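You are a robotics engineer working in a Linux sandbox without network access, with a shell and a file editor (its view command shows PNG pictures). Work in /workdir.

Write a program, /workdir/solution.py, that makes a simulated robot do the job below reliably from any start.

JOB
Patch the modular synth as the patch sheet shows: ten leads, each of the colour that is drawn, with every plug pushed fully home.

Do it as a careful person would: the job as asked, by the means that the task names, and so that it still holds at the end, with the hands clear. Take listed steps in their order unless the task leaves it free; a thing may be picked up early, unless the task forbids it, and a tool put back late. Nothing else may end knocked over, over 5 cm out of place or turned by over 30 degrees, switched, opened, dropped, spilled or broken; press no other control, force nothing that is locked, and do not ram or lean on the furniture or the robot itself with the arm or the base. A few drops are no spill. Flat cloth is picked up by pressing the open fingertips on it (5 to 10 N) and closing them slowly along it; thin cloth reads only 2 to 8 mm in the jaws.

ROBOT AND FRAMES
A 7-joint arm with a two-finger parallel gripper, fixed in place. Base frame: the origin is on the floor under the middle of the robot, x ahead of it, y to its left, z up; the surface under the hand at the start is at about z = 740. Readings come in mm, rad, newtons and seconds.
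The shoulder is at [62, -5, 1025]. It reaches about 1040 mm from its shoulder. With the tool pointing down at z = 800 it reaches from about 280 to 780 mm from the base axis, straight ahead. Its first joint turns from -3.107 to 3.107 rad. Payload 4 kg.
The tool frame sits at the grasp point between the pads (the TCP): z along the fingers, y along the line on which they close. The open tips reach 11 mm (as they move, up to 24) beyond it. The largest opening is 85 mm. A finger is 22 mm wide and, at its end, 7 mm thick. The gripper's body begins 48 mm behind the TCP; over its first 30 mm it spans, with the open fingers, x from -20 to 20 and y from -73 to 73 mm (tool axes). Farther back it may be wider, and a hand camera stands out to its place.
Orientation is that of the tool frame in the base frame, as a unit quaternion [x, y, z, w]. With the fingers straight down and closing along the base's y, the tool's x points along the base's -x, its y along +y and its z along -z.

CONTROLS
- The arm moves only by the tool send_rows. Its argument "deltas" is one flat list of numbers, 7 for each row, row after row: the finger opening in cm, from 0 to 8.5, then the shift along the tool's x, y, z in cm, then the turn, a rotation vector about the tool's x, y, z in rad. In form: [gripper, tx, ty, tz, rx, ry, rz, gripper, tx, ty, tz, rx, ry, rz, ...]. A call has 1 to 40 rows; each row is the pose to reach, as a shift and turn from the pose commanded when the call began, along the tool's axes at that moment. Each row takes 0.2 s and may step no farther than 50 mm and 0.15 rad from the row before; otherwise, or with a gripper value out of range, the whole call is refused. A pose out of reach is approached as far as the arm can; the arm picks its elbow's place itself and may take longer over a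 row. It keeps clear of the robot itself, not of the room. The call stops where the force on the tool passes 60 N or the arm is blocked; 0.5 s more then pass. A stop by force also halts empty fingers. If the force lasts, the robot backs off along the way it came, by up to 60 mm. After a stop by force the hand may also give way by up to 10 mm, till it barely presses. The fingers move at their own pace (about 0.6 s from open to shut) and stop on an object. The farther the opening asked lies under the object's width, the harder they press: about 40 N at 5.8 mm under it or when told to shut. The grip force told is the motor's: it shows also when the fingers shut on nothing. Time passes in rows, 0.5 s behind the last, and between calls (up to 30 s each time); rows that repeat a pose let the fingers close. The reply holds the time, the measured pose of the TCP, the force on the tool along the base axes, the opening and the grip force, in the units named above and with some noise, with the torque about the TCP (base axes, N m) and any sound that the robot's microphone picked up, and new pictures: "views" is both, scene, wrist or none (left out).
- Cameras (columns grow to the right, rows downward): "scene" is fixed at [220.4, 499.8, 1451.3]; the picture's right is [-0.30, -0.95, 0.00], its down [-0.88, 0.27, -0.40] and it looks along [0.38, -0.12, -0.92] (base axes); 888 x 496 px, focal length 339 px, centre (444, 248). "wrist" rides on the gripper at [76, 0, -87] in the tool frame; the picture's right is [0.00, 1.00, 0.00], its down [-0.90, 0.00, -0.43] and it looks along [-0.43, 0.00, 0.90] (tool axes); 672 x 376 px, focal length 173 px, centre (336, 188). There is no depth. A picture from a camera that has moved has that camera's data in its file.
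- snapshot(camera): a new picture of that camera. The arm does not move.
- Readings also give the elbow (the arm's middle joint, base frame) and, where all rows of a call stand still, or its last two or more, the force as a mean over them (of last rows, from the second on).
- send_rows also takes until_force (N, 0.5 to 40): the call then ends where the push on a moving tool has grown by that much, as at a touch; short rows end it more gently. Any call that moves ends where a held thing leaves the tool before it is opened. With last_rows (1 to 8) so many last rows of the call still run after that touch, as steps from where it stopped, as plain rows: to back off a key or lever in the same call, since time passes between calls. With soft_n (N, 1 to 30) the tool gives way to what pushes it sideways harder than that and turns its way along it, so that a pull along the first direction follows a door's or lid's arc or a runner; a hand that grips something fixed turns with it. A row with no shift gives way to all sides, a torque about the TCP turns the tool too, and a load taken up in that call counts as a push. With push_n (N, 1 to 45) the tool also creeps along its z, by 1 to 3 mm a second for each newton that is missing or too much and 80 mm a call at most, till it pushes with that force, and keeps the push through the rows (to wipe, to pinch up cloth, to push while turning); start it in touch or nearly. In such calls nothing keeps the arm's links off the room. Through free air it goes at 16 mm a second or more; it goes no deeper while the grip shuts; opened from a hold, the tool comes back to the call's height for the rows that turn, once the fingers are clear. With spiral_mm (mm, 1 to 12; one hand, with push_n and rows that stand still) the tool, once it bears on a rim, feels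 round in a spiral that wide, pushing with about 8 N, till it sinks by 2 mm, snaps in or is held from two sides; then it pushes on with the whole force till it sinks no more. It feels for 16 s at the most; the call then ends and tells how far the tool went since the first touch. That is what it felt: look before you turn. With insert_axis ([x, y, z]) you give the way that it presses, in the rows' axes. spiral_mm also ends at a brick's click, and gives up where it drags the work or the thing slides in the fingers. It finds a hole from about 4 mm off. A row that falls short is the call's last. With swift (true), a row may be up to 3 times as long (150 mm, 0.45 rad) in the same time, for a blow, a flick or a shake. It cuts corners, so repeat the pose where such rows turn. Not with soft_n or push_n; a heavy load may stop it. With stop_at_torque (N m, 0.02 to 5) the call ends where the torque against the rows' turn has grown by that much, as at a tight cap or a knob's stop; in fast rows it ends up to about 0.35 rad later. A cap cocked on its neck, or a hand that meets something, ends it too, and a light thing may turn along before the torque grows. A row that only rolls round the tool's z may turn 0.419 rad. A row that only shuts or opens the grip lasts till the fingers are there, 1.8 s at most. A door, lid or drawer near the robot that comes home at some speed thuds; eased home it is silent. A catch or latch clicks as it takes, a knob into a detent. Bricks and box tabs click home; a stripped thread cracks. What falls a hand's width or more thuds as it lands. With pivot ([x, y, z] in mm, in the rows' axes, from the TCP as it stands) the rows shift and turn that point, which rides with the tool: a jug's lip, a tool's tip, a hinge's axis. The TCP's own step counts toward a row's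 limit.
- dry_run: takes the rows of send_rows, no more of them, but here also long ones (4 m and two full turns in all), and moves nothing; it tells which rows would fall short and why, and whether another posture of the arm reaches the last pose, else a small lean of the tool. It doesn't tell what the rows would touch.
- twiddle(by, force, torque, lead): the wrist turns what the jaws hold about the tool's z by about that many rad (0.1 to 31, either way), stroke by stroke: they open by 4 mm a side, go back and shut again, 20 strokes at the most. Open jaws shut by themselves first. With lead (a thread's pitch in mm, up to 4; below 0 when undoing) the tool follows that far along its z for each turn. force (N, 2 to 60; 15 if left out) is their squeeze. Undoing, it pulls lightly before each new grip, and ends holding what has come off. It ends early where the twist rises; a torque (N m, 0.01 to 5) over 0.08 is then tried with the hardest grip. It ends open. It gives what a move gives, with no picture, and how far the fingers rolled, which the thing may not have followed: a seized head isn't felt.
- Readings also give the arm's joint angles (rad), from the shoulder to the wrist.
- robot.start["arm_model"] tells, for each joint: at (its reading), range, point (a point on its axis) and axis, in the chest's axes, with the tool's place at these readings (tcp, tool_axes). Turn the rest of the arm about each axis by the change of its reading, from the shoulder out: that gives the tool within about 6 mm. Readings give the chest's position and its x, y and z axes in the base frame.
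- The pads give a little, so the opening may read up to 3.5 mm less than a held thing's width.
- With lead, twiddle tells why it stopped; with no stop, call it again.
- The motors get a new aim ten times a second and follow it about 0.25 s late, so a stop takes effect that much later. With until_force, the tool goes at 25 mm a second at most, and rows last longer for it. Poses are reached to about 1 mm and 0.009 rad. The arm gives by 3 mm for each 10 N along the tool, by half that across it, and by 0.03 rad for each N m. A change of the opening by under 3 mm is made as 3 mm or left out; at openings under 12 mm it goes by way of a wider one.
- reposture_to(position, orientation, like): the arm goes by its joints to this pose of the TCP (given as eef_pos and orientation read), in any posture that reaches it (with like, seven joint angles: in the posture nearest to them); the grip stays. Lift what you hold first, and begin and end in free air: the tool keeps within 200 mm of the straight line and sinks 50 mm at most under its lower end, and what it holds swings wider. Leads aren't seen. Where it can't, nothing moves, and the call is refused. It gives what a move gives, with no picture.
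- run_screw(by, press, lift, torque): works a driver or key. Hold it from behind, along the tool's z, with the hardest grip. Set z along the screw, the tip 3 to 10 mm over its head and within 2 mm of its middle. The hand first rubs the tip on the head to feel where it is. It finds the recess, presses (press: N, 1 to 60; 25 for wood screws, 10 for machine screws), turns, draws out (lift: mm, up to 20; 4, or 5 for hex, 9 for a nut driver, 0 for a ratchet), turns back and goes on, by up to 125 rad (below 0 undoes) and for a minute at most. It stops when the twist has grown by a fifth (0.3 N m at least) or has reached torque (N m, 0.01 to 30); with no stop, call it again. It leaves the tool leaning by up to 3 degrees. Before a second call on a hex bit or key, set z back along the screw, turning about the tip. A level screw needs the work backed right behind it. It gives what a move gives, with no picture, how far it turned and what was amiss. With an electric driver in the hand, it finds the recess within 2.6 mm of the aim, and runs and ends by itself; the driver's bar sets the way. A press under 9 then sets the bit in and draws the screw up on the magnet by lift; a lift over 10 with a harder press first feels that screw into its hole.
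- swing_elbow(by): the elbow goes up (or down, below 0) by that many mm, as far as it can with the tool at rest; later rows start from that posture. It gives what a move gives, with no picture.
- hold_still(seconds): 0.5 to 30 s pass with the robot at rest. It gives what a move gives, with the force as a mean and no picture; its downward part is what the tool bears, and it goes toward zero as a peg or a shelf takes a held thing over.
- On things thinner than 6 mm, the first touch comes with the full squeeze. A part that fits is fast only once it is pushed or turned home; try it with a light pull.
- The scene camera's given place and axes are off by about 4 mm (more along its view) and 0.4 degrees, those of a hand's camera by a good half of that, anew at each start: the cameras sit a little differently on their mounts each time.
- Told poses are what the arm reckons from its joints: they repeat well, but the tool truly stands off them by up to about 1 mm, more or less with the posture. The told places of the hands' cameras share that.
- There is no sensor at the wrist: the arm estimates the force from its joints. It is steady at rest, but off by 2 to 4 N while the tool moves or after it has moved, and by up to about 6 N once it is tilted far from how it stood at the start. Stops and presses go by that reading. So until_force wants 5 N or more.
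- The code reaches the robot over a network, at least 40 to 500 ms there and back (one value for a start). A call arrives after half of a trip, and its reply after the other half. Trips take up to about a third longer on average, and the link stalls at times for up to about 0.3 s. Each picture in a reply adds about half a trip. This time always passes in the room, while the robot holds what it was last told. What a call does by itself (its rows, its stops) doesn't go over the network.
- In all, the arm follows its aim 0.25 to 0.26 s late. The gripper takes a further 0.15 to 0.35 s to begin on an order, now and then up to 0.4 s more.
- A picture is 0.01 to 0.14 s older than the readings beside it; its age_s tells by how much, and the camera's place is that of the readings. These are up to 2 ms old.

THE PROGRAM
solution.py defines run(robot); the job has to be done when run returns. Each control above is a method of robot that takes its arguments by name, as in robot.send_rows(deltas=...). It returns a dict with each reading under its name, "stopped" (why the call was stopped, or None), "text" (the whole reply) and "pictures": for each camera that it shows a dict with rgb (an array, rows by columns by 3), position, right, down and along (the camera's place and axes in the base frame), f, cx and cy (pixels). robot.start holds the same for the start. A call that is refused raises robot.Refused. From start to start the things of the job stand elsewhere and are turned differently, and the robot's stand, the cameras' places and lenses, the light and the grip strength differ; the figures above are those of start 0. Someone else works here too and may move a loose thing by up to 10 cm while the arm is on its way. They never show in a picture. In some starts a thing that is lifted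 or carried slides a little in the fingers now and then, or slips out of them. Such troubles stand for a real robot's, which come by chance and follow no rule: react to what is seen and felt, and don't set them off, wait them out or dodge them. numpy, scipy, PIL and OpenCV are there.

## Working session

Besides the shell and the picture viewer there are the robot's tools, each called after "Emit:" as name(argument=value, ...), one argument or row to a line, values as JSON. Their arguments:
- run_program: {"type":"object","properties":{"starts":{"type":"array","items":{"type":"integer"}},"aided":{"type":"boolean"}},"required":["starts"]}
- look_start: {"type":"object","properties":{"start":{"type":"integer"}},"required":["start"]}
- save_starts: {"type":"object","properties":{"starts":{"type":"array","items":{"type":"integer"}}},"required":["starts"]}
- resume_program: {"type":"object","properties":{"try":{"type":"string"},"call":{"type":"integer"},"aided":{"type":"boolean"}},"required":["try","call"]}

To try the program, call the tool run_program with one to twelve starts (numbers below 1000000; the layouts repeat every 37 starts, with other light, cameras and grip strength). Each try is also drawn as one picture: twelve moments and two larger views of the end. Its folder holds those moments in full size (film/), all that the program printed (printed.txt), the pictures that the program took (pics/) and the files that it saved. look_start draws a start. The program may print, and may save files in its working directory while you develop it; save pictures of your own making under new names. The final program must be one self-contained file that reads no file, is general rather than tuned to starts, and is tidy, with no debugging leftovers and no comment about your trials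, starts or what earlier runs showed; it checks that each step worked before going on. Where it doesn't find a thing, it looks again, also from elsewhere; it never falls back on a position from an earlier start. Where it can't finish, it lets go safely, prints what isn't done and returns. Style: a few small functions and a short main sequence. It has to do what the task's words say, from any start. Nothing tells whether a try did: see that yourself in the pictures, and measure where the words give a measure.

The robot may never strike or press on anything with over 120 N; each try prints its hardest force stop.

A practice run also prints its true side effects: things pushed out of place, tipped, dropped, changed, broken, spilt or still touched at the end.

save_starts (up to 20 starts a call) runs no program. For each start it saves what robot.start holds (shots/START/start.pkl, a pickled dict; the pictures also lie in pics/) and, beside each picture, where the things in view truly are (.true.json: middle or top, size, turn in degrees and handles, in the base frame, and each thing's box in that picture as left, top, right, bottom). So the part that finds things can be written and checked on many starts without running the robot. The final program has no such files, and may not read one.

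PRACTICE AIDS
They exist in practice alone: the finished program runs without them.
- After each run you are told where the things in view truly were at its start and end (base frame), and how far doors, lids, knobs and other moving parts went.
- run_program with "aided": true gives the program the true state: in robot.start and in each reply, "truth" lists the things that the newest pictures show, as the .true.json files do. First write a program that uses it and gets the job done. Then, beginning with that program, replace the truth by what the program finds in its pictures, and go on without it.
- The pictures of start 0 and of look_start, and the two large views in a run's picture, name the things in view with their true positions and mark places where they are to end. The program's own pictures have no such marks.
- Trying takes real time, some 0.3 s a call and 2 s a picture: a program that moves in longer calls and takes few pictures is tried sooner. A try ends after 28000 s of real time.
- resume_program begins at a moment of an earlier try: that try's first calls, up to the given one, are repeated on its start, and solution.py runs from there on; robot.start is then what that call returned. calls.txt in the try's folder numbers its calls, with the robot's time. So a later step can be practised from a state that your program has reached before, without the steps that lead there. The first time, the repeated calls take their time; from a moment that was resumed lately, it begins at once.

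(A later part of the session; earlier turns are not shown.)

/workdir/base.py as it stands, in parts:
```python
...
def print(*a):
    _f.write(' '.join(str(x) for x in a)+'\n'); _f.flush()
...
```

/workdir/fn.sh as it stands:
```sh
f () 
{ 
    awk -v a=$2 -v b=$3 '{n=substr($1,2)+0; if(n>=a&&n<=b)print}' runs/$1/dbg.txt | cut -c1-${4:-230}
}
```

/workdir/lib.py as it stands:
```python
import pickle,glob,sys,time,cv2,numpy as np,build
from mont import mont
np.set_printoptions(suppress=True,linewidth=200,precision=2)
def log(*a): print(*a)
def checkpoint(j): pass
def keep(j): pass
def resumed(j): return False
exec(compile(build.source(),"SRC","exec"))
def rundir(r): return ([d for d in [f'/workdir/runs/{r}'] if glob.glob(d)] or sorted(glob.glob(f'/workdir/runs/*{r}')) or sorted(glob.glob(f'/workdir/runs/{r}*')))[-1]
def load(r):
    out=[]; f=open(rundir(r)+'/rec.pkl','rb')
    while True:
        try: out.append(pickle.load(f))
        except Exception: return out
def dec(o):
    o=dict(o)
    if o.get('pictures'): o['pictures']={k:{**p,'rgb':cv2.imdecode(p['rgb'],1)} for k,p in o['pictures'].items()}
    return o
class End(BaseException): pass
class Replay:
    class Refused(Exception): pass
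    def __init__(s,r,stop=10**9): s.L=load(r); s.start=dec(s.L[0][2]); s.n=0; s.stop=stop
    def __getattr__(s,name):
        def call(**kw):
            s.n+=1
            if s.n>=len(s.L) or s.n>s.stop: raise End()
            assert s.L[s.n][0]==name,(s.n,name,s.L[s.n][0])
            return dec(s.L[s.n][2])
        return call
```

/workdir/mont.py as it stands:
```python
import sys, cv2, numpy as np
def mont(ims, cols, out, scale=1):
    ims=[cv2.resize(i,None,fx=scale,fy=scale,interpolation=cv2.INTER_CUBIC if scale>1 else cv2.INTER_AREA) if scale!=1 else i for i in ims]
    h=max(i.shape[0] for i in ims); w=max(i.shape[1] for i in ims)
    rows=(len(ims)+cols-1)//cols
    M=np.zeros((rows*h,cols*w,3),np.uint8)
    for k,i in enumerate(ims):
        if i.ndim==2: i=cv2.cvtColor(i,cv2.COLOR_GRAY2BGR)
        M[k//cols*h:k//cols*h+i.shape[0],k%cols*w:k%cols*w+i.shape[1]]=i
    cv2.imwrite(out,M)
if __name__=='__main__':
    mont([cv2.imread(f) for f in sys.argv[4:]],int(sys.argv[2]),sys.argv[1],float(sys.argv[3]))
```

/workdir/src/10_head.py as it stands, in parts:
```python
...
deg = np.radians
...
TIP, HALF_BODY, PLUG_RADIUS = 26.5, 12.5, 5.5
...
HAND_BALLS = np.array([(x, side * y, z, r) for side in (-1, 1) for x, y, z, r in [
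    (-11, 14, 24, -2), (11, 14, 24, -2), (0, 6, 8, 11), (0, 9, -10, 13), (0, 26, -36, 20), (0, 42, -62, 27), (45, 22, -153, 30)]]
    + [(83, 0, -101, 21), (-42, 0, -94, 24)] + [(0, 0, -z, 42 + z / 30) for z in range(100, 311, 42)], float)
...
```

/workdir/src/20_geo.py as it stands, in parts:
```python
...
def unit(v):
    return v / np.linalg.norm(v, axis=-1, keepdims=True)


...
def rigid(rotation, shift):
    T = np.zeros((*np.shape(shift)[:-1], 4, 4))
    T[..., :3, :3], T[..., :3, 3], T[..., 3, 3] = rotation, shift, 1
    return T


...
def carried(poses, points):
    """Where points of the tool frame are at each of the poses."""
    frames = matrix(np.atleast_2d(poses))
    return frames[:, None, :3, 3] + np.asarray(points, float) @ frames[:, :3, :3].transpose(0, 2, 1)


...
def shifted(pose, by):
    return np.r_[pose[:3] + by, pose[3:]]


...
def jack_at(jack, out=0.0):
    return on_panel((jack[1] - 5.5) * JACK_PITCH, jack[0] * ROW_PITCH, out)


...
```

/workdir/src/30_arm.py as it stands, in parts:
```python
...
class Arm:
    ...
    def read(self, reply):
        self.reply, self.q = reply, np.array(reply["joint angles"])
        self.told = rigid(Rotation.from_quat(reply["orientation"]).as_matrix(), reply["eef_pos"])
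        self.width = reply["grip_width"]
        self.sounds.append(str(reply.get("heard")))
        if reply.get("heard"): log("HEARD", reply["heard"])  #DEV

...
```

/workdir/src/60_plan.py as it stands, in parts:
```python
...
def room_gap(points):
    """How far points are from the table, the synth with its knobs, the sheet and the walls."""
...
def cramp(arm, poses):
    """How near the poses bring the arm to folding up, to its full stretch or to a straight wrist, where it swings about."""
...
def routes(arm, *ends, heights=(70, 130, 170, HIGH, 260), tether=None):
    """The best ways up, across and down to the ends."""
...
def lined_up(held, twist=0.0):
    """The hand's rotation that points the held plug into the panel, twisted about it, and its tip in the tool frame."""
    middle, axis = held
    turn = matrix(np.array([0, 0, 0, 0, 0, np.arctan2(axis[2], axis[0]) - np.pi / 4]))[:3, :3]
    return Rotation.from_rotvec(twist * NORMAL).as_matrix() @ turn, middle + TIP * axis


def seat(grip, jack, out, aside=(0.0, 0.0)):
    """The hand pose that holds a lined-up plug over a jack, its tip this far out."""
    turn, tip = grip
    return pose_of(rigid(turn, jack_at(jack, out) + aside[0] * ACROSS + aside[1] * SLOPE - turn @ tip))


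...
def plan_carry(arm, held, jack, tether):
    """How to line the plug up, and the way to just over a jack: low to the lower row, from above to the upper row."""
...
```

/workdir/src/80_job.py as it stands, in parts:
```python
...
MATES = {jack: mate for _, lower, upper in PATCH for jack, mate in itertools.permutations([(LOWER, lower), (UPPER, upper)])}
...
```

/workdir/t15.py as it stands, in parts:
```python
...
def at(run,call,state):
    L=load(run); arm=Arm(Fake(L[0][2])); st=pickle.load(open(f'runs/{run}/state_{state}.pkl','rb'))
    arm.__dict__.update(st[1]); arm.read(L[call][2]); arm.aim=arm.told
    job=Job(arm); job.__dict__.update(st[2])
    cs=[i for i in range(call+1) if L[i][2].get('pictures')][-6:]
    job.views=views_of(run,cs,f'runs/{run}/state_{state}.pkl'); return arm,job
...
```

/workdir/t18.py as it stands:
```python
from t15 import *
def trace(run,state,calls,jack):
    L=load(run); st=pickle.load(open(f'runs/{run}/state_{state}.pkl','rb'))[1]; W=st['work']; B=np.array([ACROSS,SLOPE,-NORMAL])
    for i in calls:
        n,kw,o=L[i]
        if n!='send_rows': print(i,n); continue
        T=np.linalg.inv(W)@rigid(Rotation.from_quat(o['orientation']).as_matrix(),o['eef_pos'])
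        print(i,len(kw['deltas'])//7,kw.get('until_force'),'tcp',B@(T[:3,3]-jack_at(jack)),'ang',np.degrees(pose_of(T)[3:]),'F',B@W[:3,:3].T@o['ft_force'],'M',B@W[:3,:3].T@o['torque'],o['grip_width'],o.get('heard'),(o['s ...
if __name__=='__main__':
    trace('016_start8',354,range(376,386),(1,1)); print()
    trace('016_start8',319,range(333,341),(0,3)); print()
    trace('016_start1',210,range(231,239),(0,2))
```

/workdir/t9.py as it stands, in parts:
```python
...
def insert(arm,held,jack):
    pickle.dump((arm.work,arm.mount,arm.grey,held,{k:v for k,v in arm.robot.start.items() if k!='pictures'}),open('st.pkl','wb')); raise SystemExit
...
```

```bash
cd /workdir; python3 rep.py 017 -v | tr '\n' ' ' | sed 's/017_/\n\n017_/g'
```

```text
017_start0 1292s 1407r    26:gP5 g0,12,0,1   62:gP4 g0,0,0,14 !80:no way to a lane!   99:gP4 g0,42,0,1   133:rP3 g-170,31,0,1   169:yP2 g0,24,0,0   201:bP1 g0,12,0,0 !216:no way to a lane!   235:bP1 g0,12,0,0 !252:no way to a lane!   271:bP1 g0,12,0,1 !289:no way to a lane!   308:bP1 g0,12,0,0 !327:no way to a lane!   346:yL2 g0,12,0,0 RG   381:yL2 !387:the move fell short (stopped in row 3:!   404:yL2 g0,48,0,0. p(0.2,-0.1,14) <440:EMPTY[(0, 2)]>   440:yU0 g0,48,0,0. p(-0.2,0.1,8) p(0.4,-0.4,17) <483:EMPTY[(0, 2)]>   483:wL3 g10,48,0,0... p(0.3,2.5,14) <527:EMPTY[(0, 2), (0, 3)]>   527:wU1 g0,36,41,0......... p(2.0,2.8,14)   578:bL4 g-10,48,0,2........ p(-0.4,-1.2,15) <632:EMPTY[(1, 1), (0, 2), (0, 3)]>   632:bU2 g0,36,9,0. p(0.3,-0.4,15) <668:EMPTY[(0, 2)]>   668:bL5 g10,48,0,5. p(-0.1,0.3,15) <706:EMPTY[(1, 1), (0, 2), (0, 3)]>   706:yL6 g0,42,0,0. p(-0.3,-0.4,10) p(0.2,-0.2,15) <746:EMPTY[(0, 2), (0, 6), (0, 3)]>   746:yU3 g0,48,0,0 !761:no way to the jack! <782:EMPTY[(0, 6)]>   782:yU3 g0,42,0,0 !796:no way to the jack! <816:EMPTY[(0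, 6)]>   816:yU3 g0,36,0,0 !830:no way to the jack! <850:EMPTY[(1, 1), (0, 6)]>   850:yU3 g0,36,1,0 !863:no way to the jack! <883:EMPTY[(1, 1), (0, 6), (0, 2), (0, 6)]>   883:yU3 g0,36,0,0 !897:no way to the jack! <918:EMPTY[(1, 1)]> 

017_start1 1257s 1349r    28:gP5 g0,0,0,7   61:gP4 g0,-12,0,3   94:rP3 g-180,12,0,4   125:yP2 g0,12,0,2   157:bP1 g0,12,0,0   189:yL2 g0,-12,0,0 RG   222:yL2 g0,48,0,0. p(0.5,-0.5,15)   258:yU0 g0,48,0,0. p(0.8,-0.2,9) p(0.7,0.3,15) <298:EMPTY[(0, 2)]>   298:wL3 g0,-12,0,0 RG   329:wL3 g-10,48,0,0.. p(-0.4,-1.5,10) p(0.5,-0.4,16) <374:EMPTY[(0, 2)]>   374:wU1 g0,48,0,0. p(1.3,-0.2,15) <409:EMPTY[(0, 2), (0, 2)]>   409:bL4 g0,-12,0,1 RG   441:bL4 g10,48,0,12. p(-0.1,-0.3,16)   481:bU2 g0,36,8,0 !496:no way to the jack!   516:bU2 g0,36,5,0 !530:no way to the jack!   551:bU2 g0,36,4,0 !566:no way to the jack!   587:bU2 g0,36,8,0. p(1.4,-0.2,10) p(0.3,-0.9,16)   628:bL5 g0,48,0,0. p(1.5,-0.7,15)   665:yL6 g0,48,0,1. p(1.0,-1.1,16) <703:EMPTY[(0, 6)]>   703:yU3 g0,12,0,0 RG   734:yU3 g0,0,6,1 RG <767:EMPTY[(0, 6), (0, 6)]>   767:yU3 g-170,-1,1,3 !782:something is under the fingers!   797:yU3 g-170,25,0,4 RG   825:yU3 g0,12,1,0 RG 

017_start3 676s 761r    27:gP5 g160,30,0,8   66:gP4 g0,0,0,17   98:rP3 g-180,15,0,1   133:yP2 g0,0,0,0   164:bP1 g-180,19,0,0   202:yL2 g0,0,0,0 RG   233:yL2 g0,42,0,0. p(-0.1,-0.2,15) <268:EMPTY[(0, 2), (0, 2)]>   268:yL2 g0,48,0,0 RG   300:yL2 g0,48,0,0......... p(0.1,8.4,15) p(-0.3,5.4,10) p(0.2,5.9,10) p(-0.8,5.4,11) !354:the plug did not snap in!   368:yL2 g0,42,0,0......... p(0.8,7.5,7) p(0.1,3.9,9) p(-0.2,3.7,11) p(-0.6,3.7,11) !424:the plug did not snap in! 

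017_start8 2097s 2112r    25:gP5 g-10,0,0,7   58:gP4 g-160,20,0,3   95:rP3 g-10,24,0,5   130:yP2 g-0,24,0,0 !140:no way to a lane!   163:yP2 g0,0,0,0   195:bP1 g0,0,0,5   230:yL2 g0,0,0,0 RG   260:yL2 g-10,48,0,0..... p(-1.6,-3.4,20) p(0.1,-0.4,21) p(0.0,-0.5,21) p(-0.3,-0.1,21) !308:the plug did not snap in!   322:yL2 g-10,42,0,0. p(-0.9,-0.1,15) <363:EMPTY[(0, 2)]>   363:yU0 g0,42,3,0. p(-0.1,0.2,18)   397:wL3 g0,-12,0,0 RG <427:EMPTY[(0, 2)]>   427:wL3 g10,48,0,0. p(0.1,-0.8,16)   465:wU1 g0,36,6,0. p(-0.3,0.6,17)   502:bL4 g0,-12,0,1 RG <533:EMPTY[(0, 2)]>   533:bL4 g0,48,0,16. p(-0.3,-0.6,17) <570:EMPTY[(0, 2), (0, 2)]>   570:bU2 g0,36,5,0 !586:no way to the jack!   609:bU2 g0,36,4,0 !624:no way to the jack!   645:bU2 g0,36,4,0. p(0.0,-0.1,16)   680:bL5 g-10,48,0,1. p(-0.4,-0.1,17)   724:yL6 g0,48,0,0. p(-0.3,-0.7,18) <761:EMPTY[(0, 6)]>   761:yU3 g0,12,3,0 RG <792:EMPTY[(0, 6)]>   792:yU3 g0,36,3,0 !805:no way to the jack! <825:EMPTY[(0, 6)]>   825:yU3 g0,36,3,0 !838:no way to the jack!   858:yU3 g0,36,3,0 !871:no way to the jack! <892:EMPTY[(0, 6)]>   892:yU3 g0,36,3,0. p(-0.6,-0.3,17) <927:EMPTY[(0, 6), (1, 3)]>   927:wL7 g-180,11,0,0 RG <962:EMPTY[(0, 6), (0, 6), (1, 3)]>   962:wL7 g10,36,0,0. p(-0.1,-0.5,18) <1000:EMPTY[(1, 3), (0, 7)]>   1000:wU5 g0,12,0,0 RG   1030:wU5 g0,36,7,0 !1041:no way to the jack! <1062:EMPTY[(0, 7), (0, 7)]>   1062:wU5 g0,48,0,0 !1073:no way to the jack! <1094:EMPTY[(1, 3)]>   1094:wU5 !1102:the plug is not where it was! <1117:EMPTY[(1, 3)]>   1117:wU5 g0,12,0,0 RG <1145:EMPTY[(1, 3)]> 
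```

```bash
cd /workdir && . fn.sh; f 017_start0 746 762 200; f 017_start1 481 497 200; f 017_start8 792 806 200;  f 017_start8 1030 1074 200; f 017_start0 381 388 400
```

```text
[746 1047s 1153r] fit [ 0.17  0.48 -0.   -0.17] 72 0.14
[746 1047s 1153r] EMPTY [(0, 2), (0, 6), (0, 3)]
[746 1047s 1154r] STEP yellow (1, 3) [ 0.22  1.    0.18  0.55 -0.23  1.5   0.64]
[746 1047s 1154r] loose yellow [-122.78 -183.47    7.23   -1.51    0.4 ]
[746 1047s 1154r] end [-123.18 -176.24    8.15]
[750 1056s 1161r] swing 189 [ 1.55  1.18  1.03  1.51 -0.16  0.87 -1.56]
[753 1060s 1164r] swing 156 [ 1.56  0.98  0.74  1.92  0.75  0.41 -2.73]
[756 1066s 1169r] close [-122.78 -183.47    7.23   -1.51    0.04    0.4 ] 3 [-122.7  -184.4     6.83   -1.51   -0.06    0.6 ]
[757 1066s 1170r] grasp [ 0. 48.] 0 0
[759 1070s 1172r] lowered False [-0.3   1.28  0.99] [ 1.86 -0.95 -0.7 ]
[761 1073s 1176r] held [ 0.07 -0.27  0.  ] 0.74 10.8
[761 1073s 1176r] TROUBLE no way to the jack
[481 691s 720r] fit [0.44 0.   0.   0.  ] 85 0.18
[481 691s 721r] STEP blue (1, 2) [-0.35  0.53  0.64  1.56 -0.47  1.09  1.03]
[481 691s 722r] loose blue [  39.21 -379.15    8.51   -0.72    0.63] [-210.45 -329.19    7.5    -2.67    0.58] [-102.14  -58.51    7.53   -1.66    0.53]
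[481 691s 722r] end [-100.84  -61.95    7.46]
[488 704s 731r] swing 145 [ 1.23  0.75  0.79  2.13  0.22  0.52 -2.62]
[491 709s 734r] close [-102.14  -58.51    7.53   -1.66    0.14    0.53] 3 [-102.28  -59.85    6.24   -1.66   -0.02    0.71]
[492 709s 735r] grasp [ 0. 36.] 8 0
[494 713s 740r] lowered False [ 0.03 -0.23  0.01] [ 0.12 -2.4   1.3 ]
[496 716s 747r] held [ 0.46 -0.15  0.  ] 0.87 10.8
[496 716s 747r] TROUBLE no way to the jack
[792 1473s 1420r] fit [ 0.5   0.22  0.   -0.  ] 71 0.24
[792 1473s 1421r] EMPTY [(0, 6)]
[792 1473s 1421r] STEP yellow (1, 3) [ 0.19  0.53 -0.71  1.61  0.51  1.08 -1.12]
[792 1473s 1422r] loose yellow [ -77.75 -131.7     6.34   -1.61    0.54]
[792 1473s 1422r] end [ -78.06 -131.01    8.21]
[800 1488s 1432r] close [ -77.75 -131.7     6.34   -1.61    0.06    0.54] 3 [ -77.79 -132.31    5.83   -1.62    0.02    0.68]
[801 1488s 1433r] grasp [ 0. 36.] 3 0
[803 1493s 1436r] lowered False [-0.45 -1.3  -0.14] [-1.89 -0.23 -1.2 ]
[805 1496s 1442r] held [-0.04  0.21 -0.  ] 0.76 10.7
[805 1496s 1442r] TROUBLE no way to the jack
[1030 1893s 1891r] fit [ 0.56  0.24  0.   -0.  ] 60 0.14
[1030 1893s 1892r] STEP white (1, 5) [ 0.15  0.54 -0.77  1.62  0.54  1.09 -1.15]
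[1030 1893s 1893r] loose white [ -74.64 -149.95    7.33   -1.43    0.84] [-231.1  -543.63   11.96    1.36    0.66] [-231.89 -502.81    6.21   -2.5     0.55] [-126.03  -27.06   48.16    2.5     0.43] [
[1030 1893s 1893r] end [ -76.17 -137.22   10.02]
[1036 1905s 1902r] close [ -74.64 -149.95    7.33   -1.43    0.17    0.84] 2 [ -74.08 -150.28    5.62   -1.45   -0.03    0.9 ]
[1037 1905s 1903r] grasp [ 0. 36.] 7 0
[1039 1910s 1910r] lowered False [0.06 0.78 0.4 ] [-1.54  0.5   0.  ]
[1041 1913s 1918r] held [-1.05  0.87  0.03] 0.7 11.1
[1041 1913s 1918r] TROUBLE no way to the jack
[1044 1920s 1930r] lowered False [-0.13  0.49  0.36] [-1.17 -0.48  1.1 ]
[1052 1932s 1941r] swing 129 [-1.34  0.73 -0.87  1.36  0.49  1.17  0.4 ]
[1062 1949s 1952r] fit [ 0.56  0.16 -0.   -0.17] 62 0.14
[1062 1949s 1952r] EMPTY [(0, 7), (0, 7)]
[1062 1949s 1953r] STEP white (1, 5) [ 0.28  0.48 -0.56  1.63  0.41  1.04 -1.03]
[1062 1949s 1954r] loose white [ -60.28 -153.05    6.86   -1.35    0.86] [-231.02 -544.14   11.71    1.33    0.65] [-239.51 -503.39    4.53   -1.37    0.56] [-72.2  -92.82   7.77   1.71   0.42] [-110.
[1068 1962s 1968r] close [ -60.28 -153.05    6.86   -1.35    0.09    0.86] 2 [ -56.46 -152.5     6.37   -1.35   -0.03    0.86]
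[1069 1962s 1968r] grasp [ 0. 48.] 0 0
[1071 1967s 1976r] lowered False [-1.13 -0.14  0.13] [-3.08  1.1  -1.1 ]
[1073 1971s 1984r] held [1.12 1.08 0.03] 0.67 11.1
[1073 1971s 1984r] TROUBLE no way to the jack
[381 497s 500r] fit [ 0.41  0.49 -0.    0.  ] 102 0.18
[381 497s 500r] STEP yellow (0, 2) [ 0.2   0.98  0.07  0.58 -0.14  1.47  0.62]
[381 497s 501r] loose yellow [  40.08 -469.49    7.67   -0.69    0.54] [-183.53 -487.75    5.88   -2.23    0.48] [-79.31  60.73   6.32  -0.26   0.46] [-108.83    2.94    6.39   -0.5     0.43]
[385 507s 509r] swing 218 [ 1.99  1.04  0.99  2.2   0.22 -0.36 -1.28]
[387 513s 513r] : [-145.0, 340.1, 1165.0] joints allow a turn about the tool's z of: [3.491, -5.411] the forearm leant on something, up to 114 N chest position: [0.7, -1.3, 1024.8] chest axes: [[1.0, 0.0, -0.0008], [
[387 513s 513r] TROUBLE the move fell short (stopped in row 3: the arm was blocked (forearm on something outside); the commanded pose is now the measured one)
[387 513s 513r] swing 248 [ 2.13  1.22  1.13  1.99 -1.33  0.14  0.31]
```

```bash
cd /workdir && cat > t23.py <<'EOF'
from t15 import *
import re
def setup(run,state,call,hs):
    arm,job=at(run,state,state); L=load(run); arm.read(L[call][2]); arm.aim=arm.told; arm.yaw=0
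    s=deg(hs); ax=np.array([np.cos(s),0,np.sin(s)]); lean=np.clip(hs/35,0,1)
    arm.held=(np.array([-5*lean,0,18])+6.5*lean*ax,ax); return arm,job
def why(arm,poses):
    balls, radii = carried(poses, HAND_BALLS[:, :3]), HAND_BALLS[:, 3]
    g=room_gap(balls)-radii; p=arm.plugs.query(balls, distance_upper_bound=70)[0]-radii-PLUG_RADIUS
    return 'room',g.min().round(1),HAND_BALLS[g.min(0).argmin()],'plugs',p.min().round(1),HAND_BALLS[p.min(0).argmin()],'cramp',round(cramp(arm,poses),1)
if __name__=='__main__':
  for run,st,c,hs,jack in (('017_start0',746,761,48,(1,3)),('017_start1',481,496,36,(1,2)),('017_start8',792,805,36,(1,3)),('017_start8',1062,1073,48,(1,5))):
    arm,job=setup(run,st,c,hs); print(run,arm.pose,arm.shoulder)
    for tw in (0,-15):
        grip=lined_up(arm.held,deg(tw)); over=seat(grip,jack,25); ends=[shifted(over,(-10,0,55)),over,seat(grip,jack,6),seat(grip,jack,-14)]
        print(tw,why(arm,ends),len(routes(arm,*ends,heights=(80,110,150,185),tether=jack_at(MATES[jack],30))),len(routes(arm,*ends,heights=(80,110,150,185))))
    t=time.time()
    try: print(plan_carry(arm,arm.held,jack,jack_at(MATES[jack],30))[1][0],time.time()-t)
    except Trouble as e: print(e)
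EOF
python3 t23.py
```

```text
017_start0 [-127.01 -122.81   73.7    -1.51   -0.      0.89] [-667.19  -53.54  285.2 ]
0 ('room', np.float64(3.6), array([ 0., -6.,  8., 11.]), 'plugs', np.float64(9.7), array([ 0., -6.,  8., 11.]), 'cramp', 0.0) 3 3
-15 ('room', np.float64(2.4), array([ 0., -6.,  8., 11.]), 'plugs', np.float64(11.9), array([-11., -14.,  24.,  -2.]), 'cramp', 0.0) 3 3
[-17.26  75.   195.45   0.     0.     0.05] 0.10242772102355957
017_start1 [-98.49 -13.34  84.81  -1.66   0.     0.64] [-489.63 -129.13  284.41]
0 ('room', np.float64(2.4), array([  0.,  -9., -10.,  13.]), 'plugs', np.float64(9.9), array([ 0., -6.,  8., 11.]), 'cramp', 0.0) 3 3
-15 ('room', np.float64(1.8), array([ 0., -6.,  8., 11.]), 'plugs', np.float64(11.6), array([-11., -14.,  24.,  -2.]), 'cramp', 0.0) 3 3
[-13.56 105.   194.21   0.     0.    -0.16] 0.10316109657287598
017_start8 [-76.12 -87.52  85.43  -1.62  -0.     0.61] [-468.6   -51.17  284.83]
0 ('room', np.float64(2.4), array([  0.,  -9., -10.,  13.]), 'plugs', np.float64(9.9), array([ 0., -6.,  8., 11.]), 'cramp', 0.0) 3 3
-15 ('room', np.float64(1.8), array([ 0., -6.,  8., 11.]), 'plugs', np.float64(11.6), array([-11., -14.,  24.,  -2.]), 'cramp', 0.0) 3 3
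[-76.12 -87.52 185.    -1.62  -0.     0.61] 0.0958104133605957
017_start8 [-71.33 -94.81  74.23  -1.35   0.     0.87] [-468.6   -51.17  284.83]
0 ('room', np.float64(3.6), array([ 0., -6.,  8., 11.]), 'plugs', np.float64(33.0), array([-11., -14.,  24.,  -2.]), 'cramp', 0.0) 3 3
-15 ('room', np.float64(2.4), array([ 0., -6.,  8., 11.]), 'plugs', np.float64(28.9), array([-11.,  14.,  24.,  -2.]), 'cramp', 0.0) 3 3
[-71.33 -94.81 185.    -1.35   0.     0.43] 0.08231258392333984
```

```bash
cd /workdir && . fn.sh; f 017_start1 703 858 150 | grep -v -E "fit|swing|lowered|STEP|end"; f 017_start8 260 308 150| grep -v -E "fit|swing"; f 017_start0 483 632 130 | grep -E "close|grasp|held|poke|push"
```

```text
[703 1033s 1104r] EMPTY [(0, 6)]
[703 1033s 1105r] loose yellow [-45.17 -48.04   9.48  -1.83   0.56]
[711 1045s 1114r] close [-45.17 -48.04   9.48  -1.83   0.23   0.56] 3 [-45.36 -48.08   8.38  -1.83   0.18   0.65]
[712 1045s 1115r] grasp [ 0. 12.] 0 0
[716 1051s 1122r] held [-0.38 -0.07  0.  ] 0.59 10.8
[716 1051s 1122r] regrasp
[734 1076s 1156r] loose yellow [-84.41 -85.27   8.45  -2.02   0.52]
[744 1091s 1169r] close [-84.41 -85.27   8.45  -2.02  -0.08   0.52] 3 [-83.88 -86.14   6.09  -2.01  -0.04   0.7 ]
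[745 1091s 1170r] grasp [0. 0.] 6 1
[749 1097s 1181r] held [-0.35 -0.03 -0.  ] 0.77 5.9
[749 1097s 1181r] regrasp
[767 1124s 1215r] EMPTY [(0, 6), (0, 6)]
[767 1124s 1217r] loose yellow [-90.99 -88.05   7.69  -2.06   0.51]
[776 1138s 1230r] close [-90.99 -88.05   7.69  -2.06  -0.03   0.51] 2 [-90.78 -88.91   6.43  -2.04  -0.01   0.66]
[777 1138s 1232r] grasp [-170.     -0.55] 1 3
[782 1151s 1241r] TROUBLE something is under the fingers
[797 1170s 1257r] loose yellow [-90.71 -87.45   7.8   -2.06   0.51]
[803 1180s 1264r] close [-90.71 -87.45   7.8   -2.06  -0.07   0.51] 2 [-90.85 -88.31   5.68  -2.06   0.02   0.65]
[804 1180s 1265r] grasp [-170.     25.24] 0 4
[808 1187s 1274r] held [-3.14  0.45 -0.03] 0.61 11.2
[808 1187s 1274r] regrasp
[825 1209s 1302r] loose yellow [-71.61 -60.47   7.63  -2.03   0.51]
[835 1225s 1313r] close [-71.61 -60.47   7.63  -2.03  -0.07   0.51] 3 [-71.61 -60.95   6.1   -2.03  -0.04   0.66]
[836 1225s 1313r] grasp [ 0. 12.] 1 0
[840 1231s 1321r] held [ 0.16  0.18 -0.  ] 0.67 10.8
[840 1231s 1321r] regrasp
[260 493s 436r] STEP yellow (0, 2) [-0.49  0.63  0.68  1.4  -0.54  1.2   1.18]
[260 493s 436r] loose yellow [  79.21 -426.5     6.59   -0.41    0.62] [-56.77  68.94   6.13  -0.62   0.54] [-197.7  -393.53    6.2    -2.82    0.52] 
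[270 514s 451r] close [-56.77  68.94   6.13  -0.62  -0.03   0.54] 3 [-57.14  69.16   7.35  -0.61   0.11   0.67]
[272 514s 452r] grasp [-10.  48.] 0 0
[274 521s 456r] lowered False [0.14 0.63 0.4 ] [-1.19 -0.18 -0.2 ]
[276 524s 460r] held [ 0.8  -0.12 -0.04] 0.65 11.1
[281 534s 473r] poke [0. 0.] [-1.42  0.12  1.27] 2.2 True 11.1
[283 538s 480r] poke [ 0.  -1.5] [-1.18 -2.72  1.59] 2.1 True 10.7
[285 542s 486r] poke [0.  1.5] [0.38 1.32 2.37] 2.8 True 10.7
[287 546s 493r] poke [-1.3 -0.8] [-1.09 -0.37  3.44] 1.8 True 10.7
[289 550s 498r] poke [-1.3  0.8] [-1.61 -1.35  4.43] 7.2 False 10.7
[290 554s 505r] push [-1.57 -3.4  19.83] 9.6 None 10.7
[295 564s 513r] push [ 0.12 -0.36 20.77] 11.2 None 0.0
[300 574s 521r] push [ 0.02 -0.54 20.7 ] 23.2 None 0.0
[305 584s 530r] push [-0.3  -0.11 20.79] 23.0 None 0.0
[308 588s 533r] TROUBLE the plug did not snap in
[493 674s 676r] close [ -67.26 -128.51    9.32    0.1    -0.06    0.79] 2 [ -67.98 -128.84    9.59    0.1    -0.01    0.89]
[496 674s 677r] grasp [10. 48.] 0 0
[501 686s 685r] held [ 0.38  0.48 -0.01] 0.59 11.2
[507 699s 706r] poke [0. 0.] [-0.83  0.04  0.18] 2.1 True 11.2
[509 702s 713r] poke [ 0.  -1.5] [-0.09 -1.51  0.24] 1.0 True 11.2
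[511 705s 718r] poke [0.  1.5] [-0.78  2.59  4.78] 5.7 False 11.2
[512 709s 725r] push [ 0.31  2.5  14.14] 3.3 snap 10.8
[536 741s 754r] close [-104.7    69.73   15.21   -1.85    0.49    0.83] 3 [-104.95   68.92   16.35   -1.85    0.42    0.89]
[537 741s 754r] grasp [ 0. 36.] 41 0
[541 748s 765r] held [ 0.37 -0.02 -0.  ] 0.81 10.8
[546 756s 782r] poke [0. 0.] [ 0.5   0.16 -0.77] 1.7 True 10.8
[548 759s 788r] poke [ 0.  -1.5] [ 0.94 -1.5  -0.49] 1.4 True 10.8
[550 762s 795r] poke [0.  1.5] [ 0.56  1.89 -0.31] 2.7 True 10.8
[552 766s 802r] poke [-1.3 -0.8] [-0.98 -1.41 -0.52] 1.9 True 10.8
[554 769s 808r] poke [-1.3  0.8] [-0.97  1.42 -0.37] 2.4 True 10.8
[556 772s 815r] poke [ 1.3 -0.8] [ 2.41 -0.29 -0.52] 2.5 True 10.8
[558 775s 821r] poke [1.3 0.8] [ 0.94  0.65 -0.38] 2.4 True 10.8
[560 778s 826r] poke [ 0. -3.] [-0.3  -3.25 -0.44] 2.9 True 10.8
[562 781s 833r] poke [0. 3.] [1.94 3.06 3.86] 7.5 False 10.8
[563 785s 840r] push [ 1.99  2.82 13.64] 4.5 snap 10.8
[590 822s 873r] close [-79.44 197.98   6.8   -0.01  -0.03   0.45] 3 [-78.56 198.03   6.18  -0.     0.06   0.59]
[592 822s 874r] grasp [-10.  48.] 0 2
[596 828s 878r] held [ 1.38 -0.76 -0.  ] 0.66 10.8
[601 837s 893r] poke [0. 0.] [-0.45  0.3   0.91] 0.3 True 10.8
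[603 840s 899r] poke [ 0.  -1.5] [ 0.03 -1.03  0.95] 0.3 True 10.8
[605 843s 904r] poke [0.  1.5] [-0.57  1.67  0.93] 0.3 True 10.8
[607 846s 909r] poke [-1.3 -0.8] [-1.61 -1.24  1.07] 1.2 True 10.8
[609 850s 914r] poke [-1.3  0.8] [-1.51  2.08  1.18] 3.0 True 10.8
[611 853s 919r] poke [ 1.3 -0.8] [ 1.77 -0.65  0.93] 0.3 True 10.8
[613 856s 924r] poke [1.3 0.8] [0.76 0.56 0.97] 0.8 True 10.8
[615 859s 930r] poke [ 0. -3.] [ 0.06 -3.51  4.82] 5.0 False 10.8
[616 863s 938r] push [-0.38 -1.2  15.21] 3.4 snap 10.8
```

```bash
cd /workdir && cat > t24.py <<'EOF'
from lib import *
E=[]
for d in sorted(glob.glob('runs/01[67]*')):
    L=load(d.split('/')[1]); aim=None; prevT=None
    for i,(n,kw,o) in enumerate(L):
        if 'orientation' not in o or n=='dry_run': continue
        T=rigid(Rotation.from_quat(o['orientation']).as_matrix(),o['eef_pos'])
        if n=='send_rows' and aim is not None:
            D=np.array(kw['deltas']).reshape(-1,7); S=rigid(Rotation.from_rotvec(D[-1,4:]).as_matrix(),D[-1,1:4]*10); goal=aim@S
            line=unit(aim[:3,:3]@(D[-1,1:4]-D[0,1:4])+1e-9); lat=lambda v:v-line*(line@v)
            if kw.get('until_force')==9: E.append(np.r_[lat((prevT-aim)[:3,3]),lat((T-goal)[:3,3]),bool(o['stopped'])])
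            st=o['stopped'] or ''
            aim=rigid(goal[:3,:3],goal[:3,3]+line*(line@(T-goal)[:3,3])) if "row's line" in st else T if st or 'out of reach' in o['text'] else goal
        else: aim=T
        prevT=T
E=np.array(E); a,b=E[:,:3],E[:,3:6]
print(len(E),np.sqrt((a**2).sum(1).mean()),np.sqrt((b**2).sum(1).mean()),np.sqrt(((a-b)**2).sum(1).mean()),(a*b).sum()/(a*a).sum())
EOF
python3 t24.py
```

```text
78 9.847578094578584 10.823669716341714 1.6664623029656367 1.0897136998992913
```

```bash
cd /workdir && cat >> t24.py <<'EOF'
print(np.linalg.norm(a,axis=1).round(1)); print(np.linalg.norm(b,axis=1).round(1)); print(np.linalg.norm(a-b,axis=1).round(1))
EOF
python3 t24.py; python3 - <<'EOF'
import sys; sys.path.insert(0,'/workdir')
from t18 import *
trace('017_start0',527,range(544,564),(1,1))
EOF
```

```text
78 9.847578094578584 10.823669716341714 1.6664623029656367 1.0897136998992913
[ 0.4  0.4  1.1  1.4  1.7  0.7  0.3  0.3  0.5  0.3  0.4  0.3  0.7  0.5  0.7  0.8  1.1  1.3  0.9  1.   1.1  0.6  0.8  1.1  0.6  0.4  0.5  0.7  0.9  0.8  0.3  0.7  0.8  1.   0.5  0.8  1.1  0.6  0.8
  1.8  0.1  0.7  1.3  0.5  1.3  1.9  6.   8.1  9.8  8.4  8.6  8.7 10.7 12.2  3.4 10.8 17.9 22.2 26.9 31.6 36.  37.8 38.   0.4  0.6  1.3  1.2  0.9  0.2  0.5  0.2  0.7  0.7  0.9  0.   0.1  2.6  1.1]
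[ 0.4  0.3  1.4  1.8  1.7  0.6  0.2  0.7  0.8  0.5  0.7  0.4  0.4  0.2  0.9  0.5  0.5  0.3  0.6  0.3  0.1  0.8  1.1  1.   0.6  0.4  1.1  0.8  0.8  0.5  0.8  0.9  1.2  1.9  0.9  0.9  0.6  1.1  0.1
  0.9  0.5  1.4  1.8  1.   1.6  4.4  8.6  8.9 10.2  9.  10.   8.9 13.1 13.7  9.5 16.4 21.  26.3 29.8 35.6 36.8 39.9 39.9  1.7  1.8  0.9  1.   1.9  0.2  0.8  1.   1.   0.2  1.2  0.1  0.9  2.5  1.4]
[0.5 0.7 1.1 1.  1.7 0.2 0.5 0.5 0.9 0.7 0.4 0.6 0.8 0.4 1.5 0.7 0.9 1.  0.5 0.9 1.2 0.3 0.5 1.7 0.5 0.1 0.7 0.1 1.1 0.4 0.7 0.2 0.5 1.2 0.5 0.3 0.5 0.8 0.7 1.  0.4 0.7 0.6 0.9 0.7 2.5 2.8 0.9 1.7
 0.6 1.5 0.6 2.4 1.5 6.2 5.6 3.1 4.1 3.1 4.  2.  4.1 2.  1.4 1.3 0.4 0.3 1.9 0.5 0.6 0.8 1.3 0.7 0.5 0.1 1.  0.3 0.4]
544 7 None tcp [  7.47  14.84 -46.96] ang [-21.81  20.67 -12.82] F [ 0.59 -0.47 -1.32] M [ 0.04 -0.01  0.31] 10.8 None 
545 2 None tcp [  7.7   14.83 -43.15] ang [-21.81  20.67 -12.82] F [ 1.42 -0.29  0.13] M [-0.08  0.14  0.26] 10.8 None 
546 8 9 tcp [  9.22  15.01 -40.28] ang [-22.41  20.88 -13.61] F [ 0.87  0.3  -1.68] M [-0.02  0.03  0.07] 10.8 None stopped in row 6: the force on the tool changed by as much as was asked; the commanded pos
547 2 None tcp [  8.92  13.28 -42.86] ang [-22.41  20.88 -13.61] F [1.26 0.77 0.06] M [-0.17  0.12  0.11] 10.8 None 
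548 8 9 tcp [  9.45  13.44 -40.01] ang [-22.26  20.52 -13.52] F [ 1.    0.67 -1.45] M [-0.18  0.05  0.11] 10.8 None stopped in row 7: the force on the tool changed by as much as was asked; the commanded pos
549 2 None tcp [  8.47  14.91 -42.5 ] ang [-21.89  20.53 -12.75] F [ 2.02 -0.95 -1.8 ] M [0.16 0.1  0.31] 10.8 None 
550 8 9 tcp [  9.25  16.97 -39.74] ang [-22.44  20.7  -13.89] F [ 1.23  0.66 -2.73] M [0.08 0.03 0.12] 10.8 None stopped in row 8: the force on the tool changed by as much as was asked; the commanded pos
551 2 None tcp [  7.26  15.92 -43.05] ang [-22.43  20.79 -13.75] F [ 1.22  0.67 -1.74] M [-0.01  0.12  0.12] 10.8 None 
552 8 9 tcp [  7.61  13.59 -40.01] ang [-22.17  20.55 -13.62] F [ 2.08  0.07 -1.91] M [-0.08  0.23  0.25] 10.8 None stopped in row 8: the force on the tool changed by as much as was asked; the commanded pos
553 2 None tcp [  7.44  13.39 -43.31] ang [-21.91  20.55 -12.86] F [ 1.77 -0.55  0.3 ] M [-0.13  0.34  0.33] 10.8 None 
554 8 9 tcp [  7.64  16.21 -39.93] ang [-22.53  20.83 -13.51] F [ 2.07  0.8  -2.45] M [-0.01  0.17  0.32] 10.8 None stopped in row 7: the force on the tool changed by as much as was asked; the commanded pos
555 2 None tcp [  9.61  15.19 -43.35] ang [-22.53  20.83 -13.51] F [ 1.7   0.98 -1.14] M [-0.08  0.2   0.29] 10.8 None 
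556 8 9 tcp [ 10.78  14.65 -40.08] ang [-22.34  20.38 -13.45] F [ 2.    0.99 -2.54] M [0.09 0.26 0.17] 10.8 None stopped in row 8: the force on the tool changed by as much as was asked; the commanded pos
557 2 None tcp [ 10.33  15.04 -43.79] ang [-22.22  20.79 -13.11] F [ 2.4   0.7  -0.43] M [-0.09  0.34  0.29] 10.8 None 
558 8 9 tcp [  9.56  15.53 -39.9 ] ang [-22.13  20.66 -13.49] F [ 1.29  0.84 -2.41] M [0.03 0.13 0.2 ] 10.8 None stopped in row 7: the force on the tool changed by as much as was asked; the commanded pos
559 2 None tcp [  8.1   11.97 -43.18] ang [-22.14  20.77 -13.47] F [ 1.35  1.54 -2.  ] M [0.04 0.08 0.14] 10.8 None 
560 8 9 tcp [  8.13  11.83 -39.93] ang [-21.88  20.21 -13.51] F [ 0.94  1.38 -2.86] M [-0.    0.09  0.05] 10.8 None stopped in row 8: the force on the tool changed by as much as was asked; the commanded pos
561 2 None tcp [  8.73  17.19 -42.77] ang [-22.23  20.7  -13.25] F [ 1.21  0.49 -1.35] M [-0.01  0.14  0.17] 10.8 None 
562 8 9 tcp [ 10.25  18.05 -35.69] ang [-22.33  20.27 -13.47] F [ 4.48  0.66 -7.54] M [-0.12 -0.05  0.  ] 10.8 None 
563 17 18 tcp [ 10.33  17.78 -25.92] ang [-21.83  20.18 -13.28] F [ 3.59  0.76 -4.47] M [-0.25  0.15  0.04] 10.8 snap stopped in row 17: the force on the tool changed by as much as was asked; the commanded po
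```

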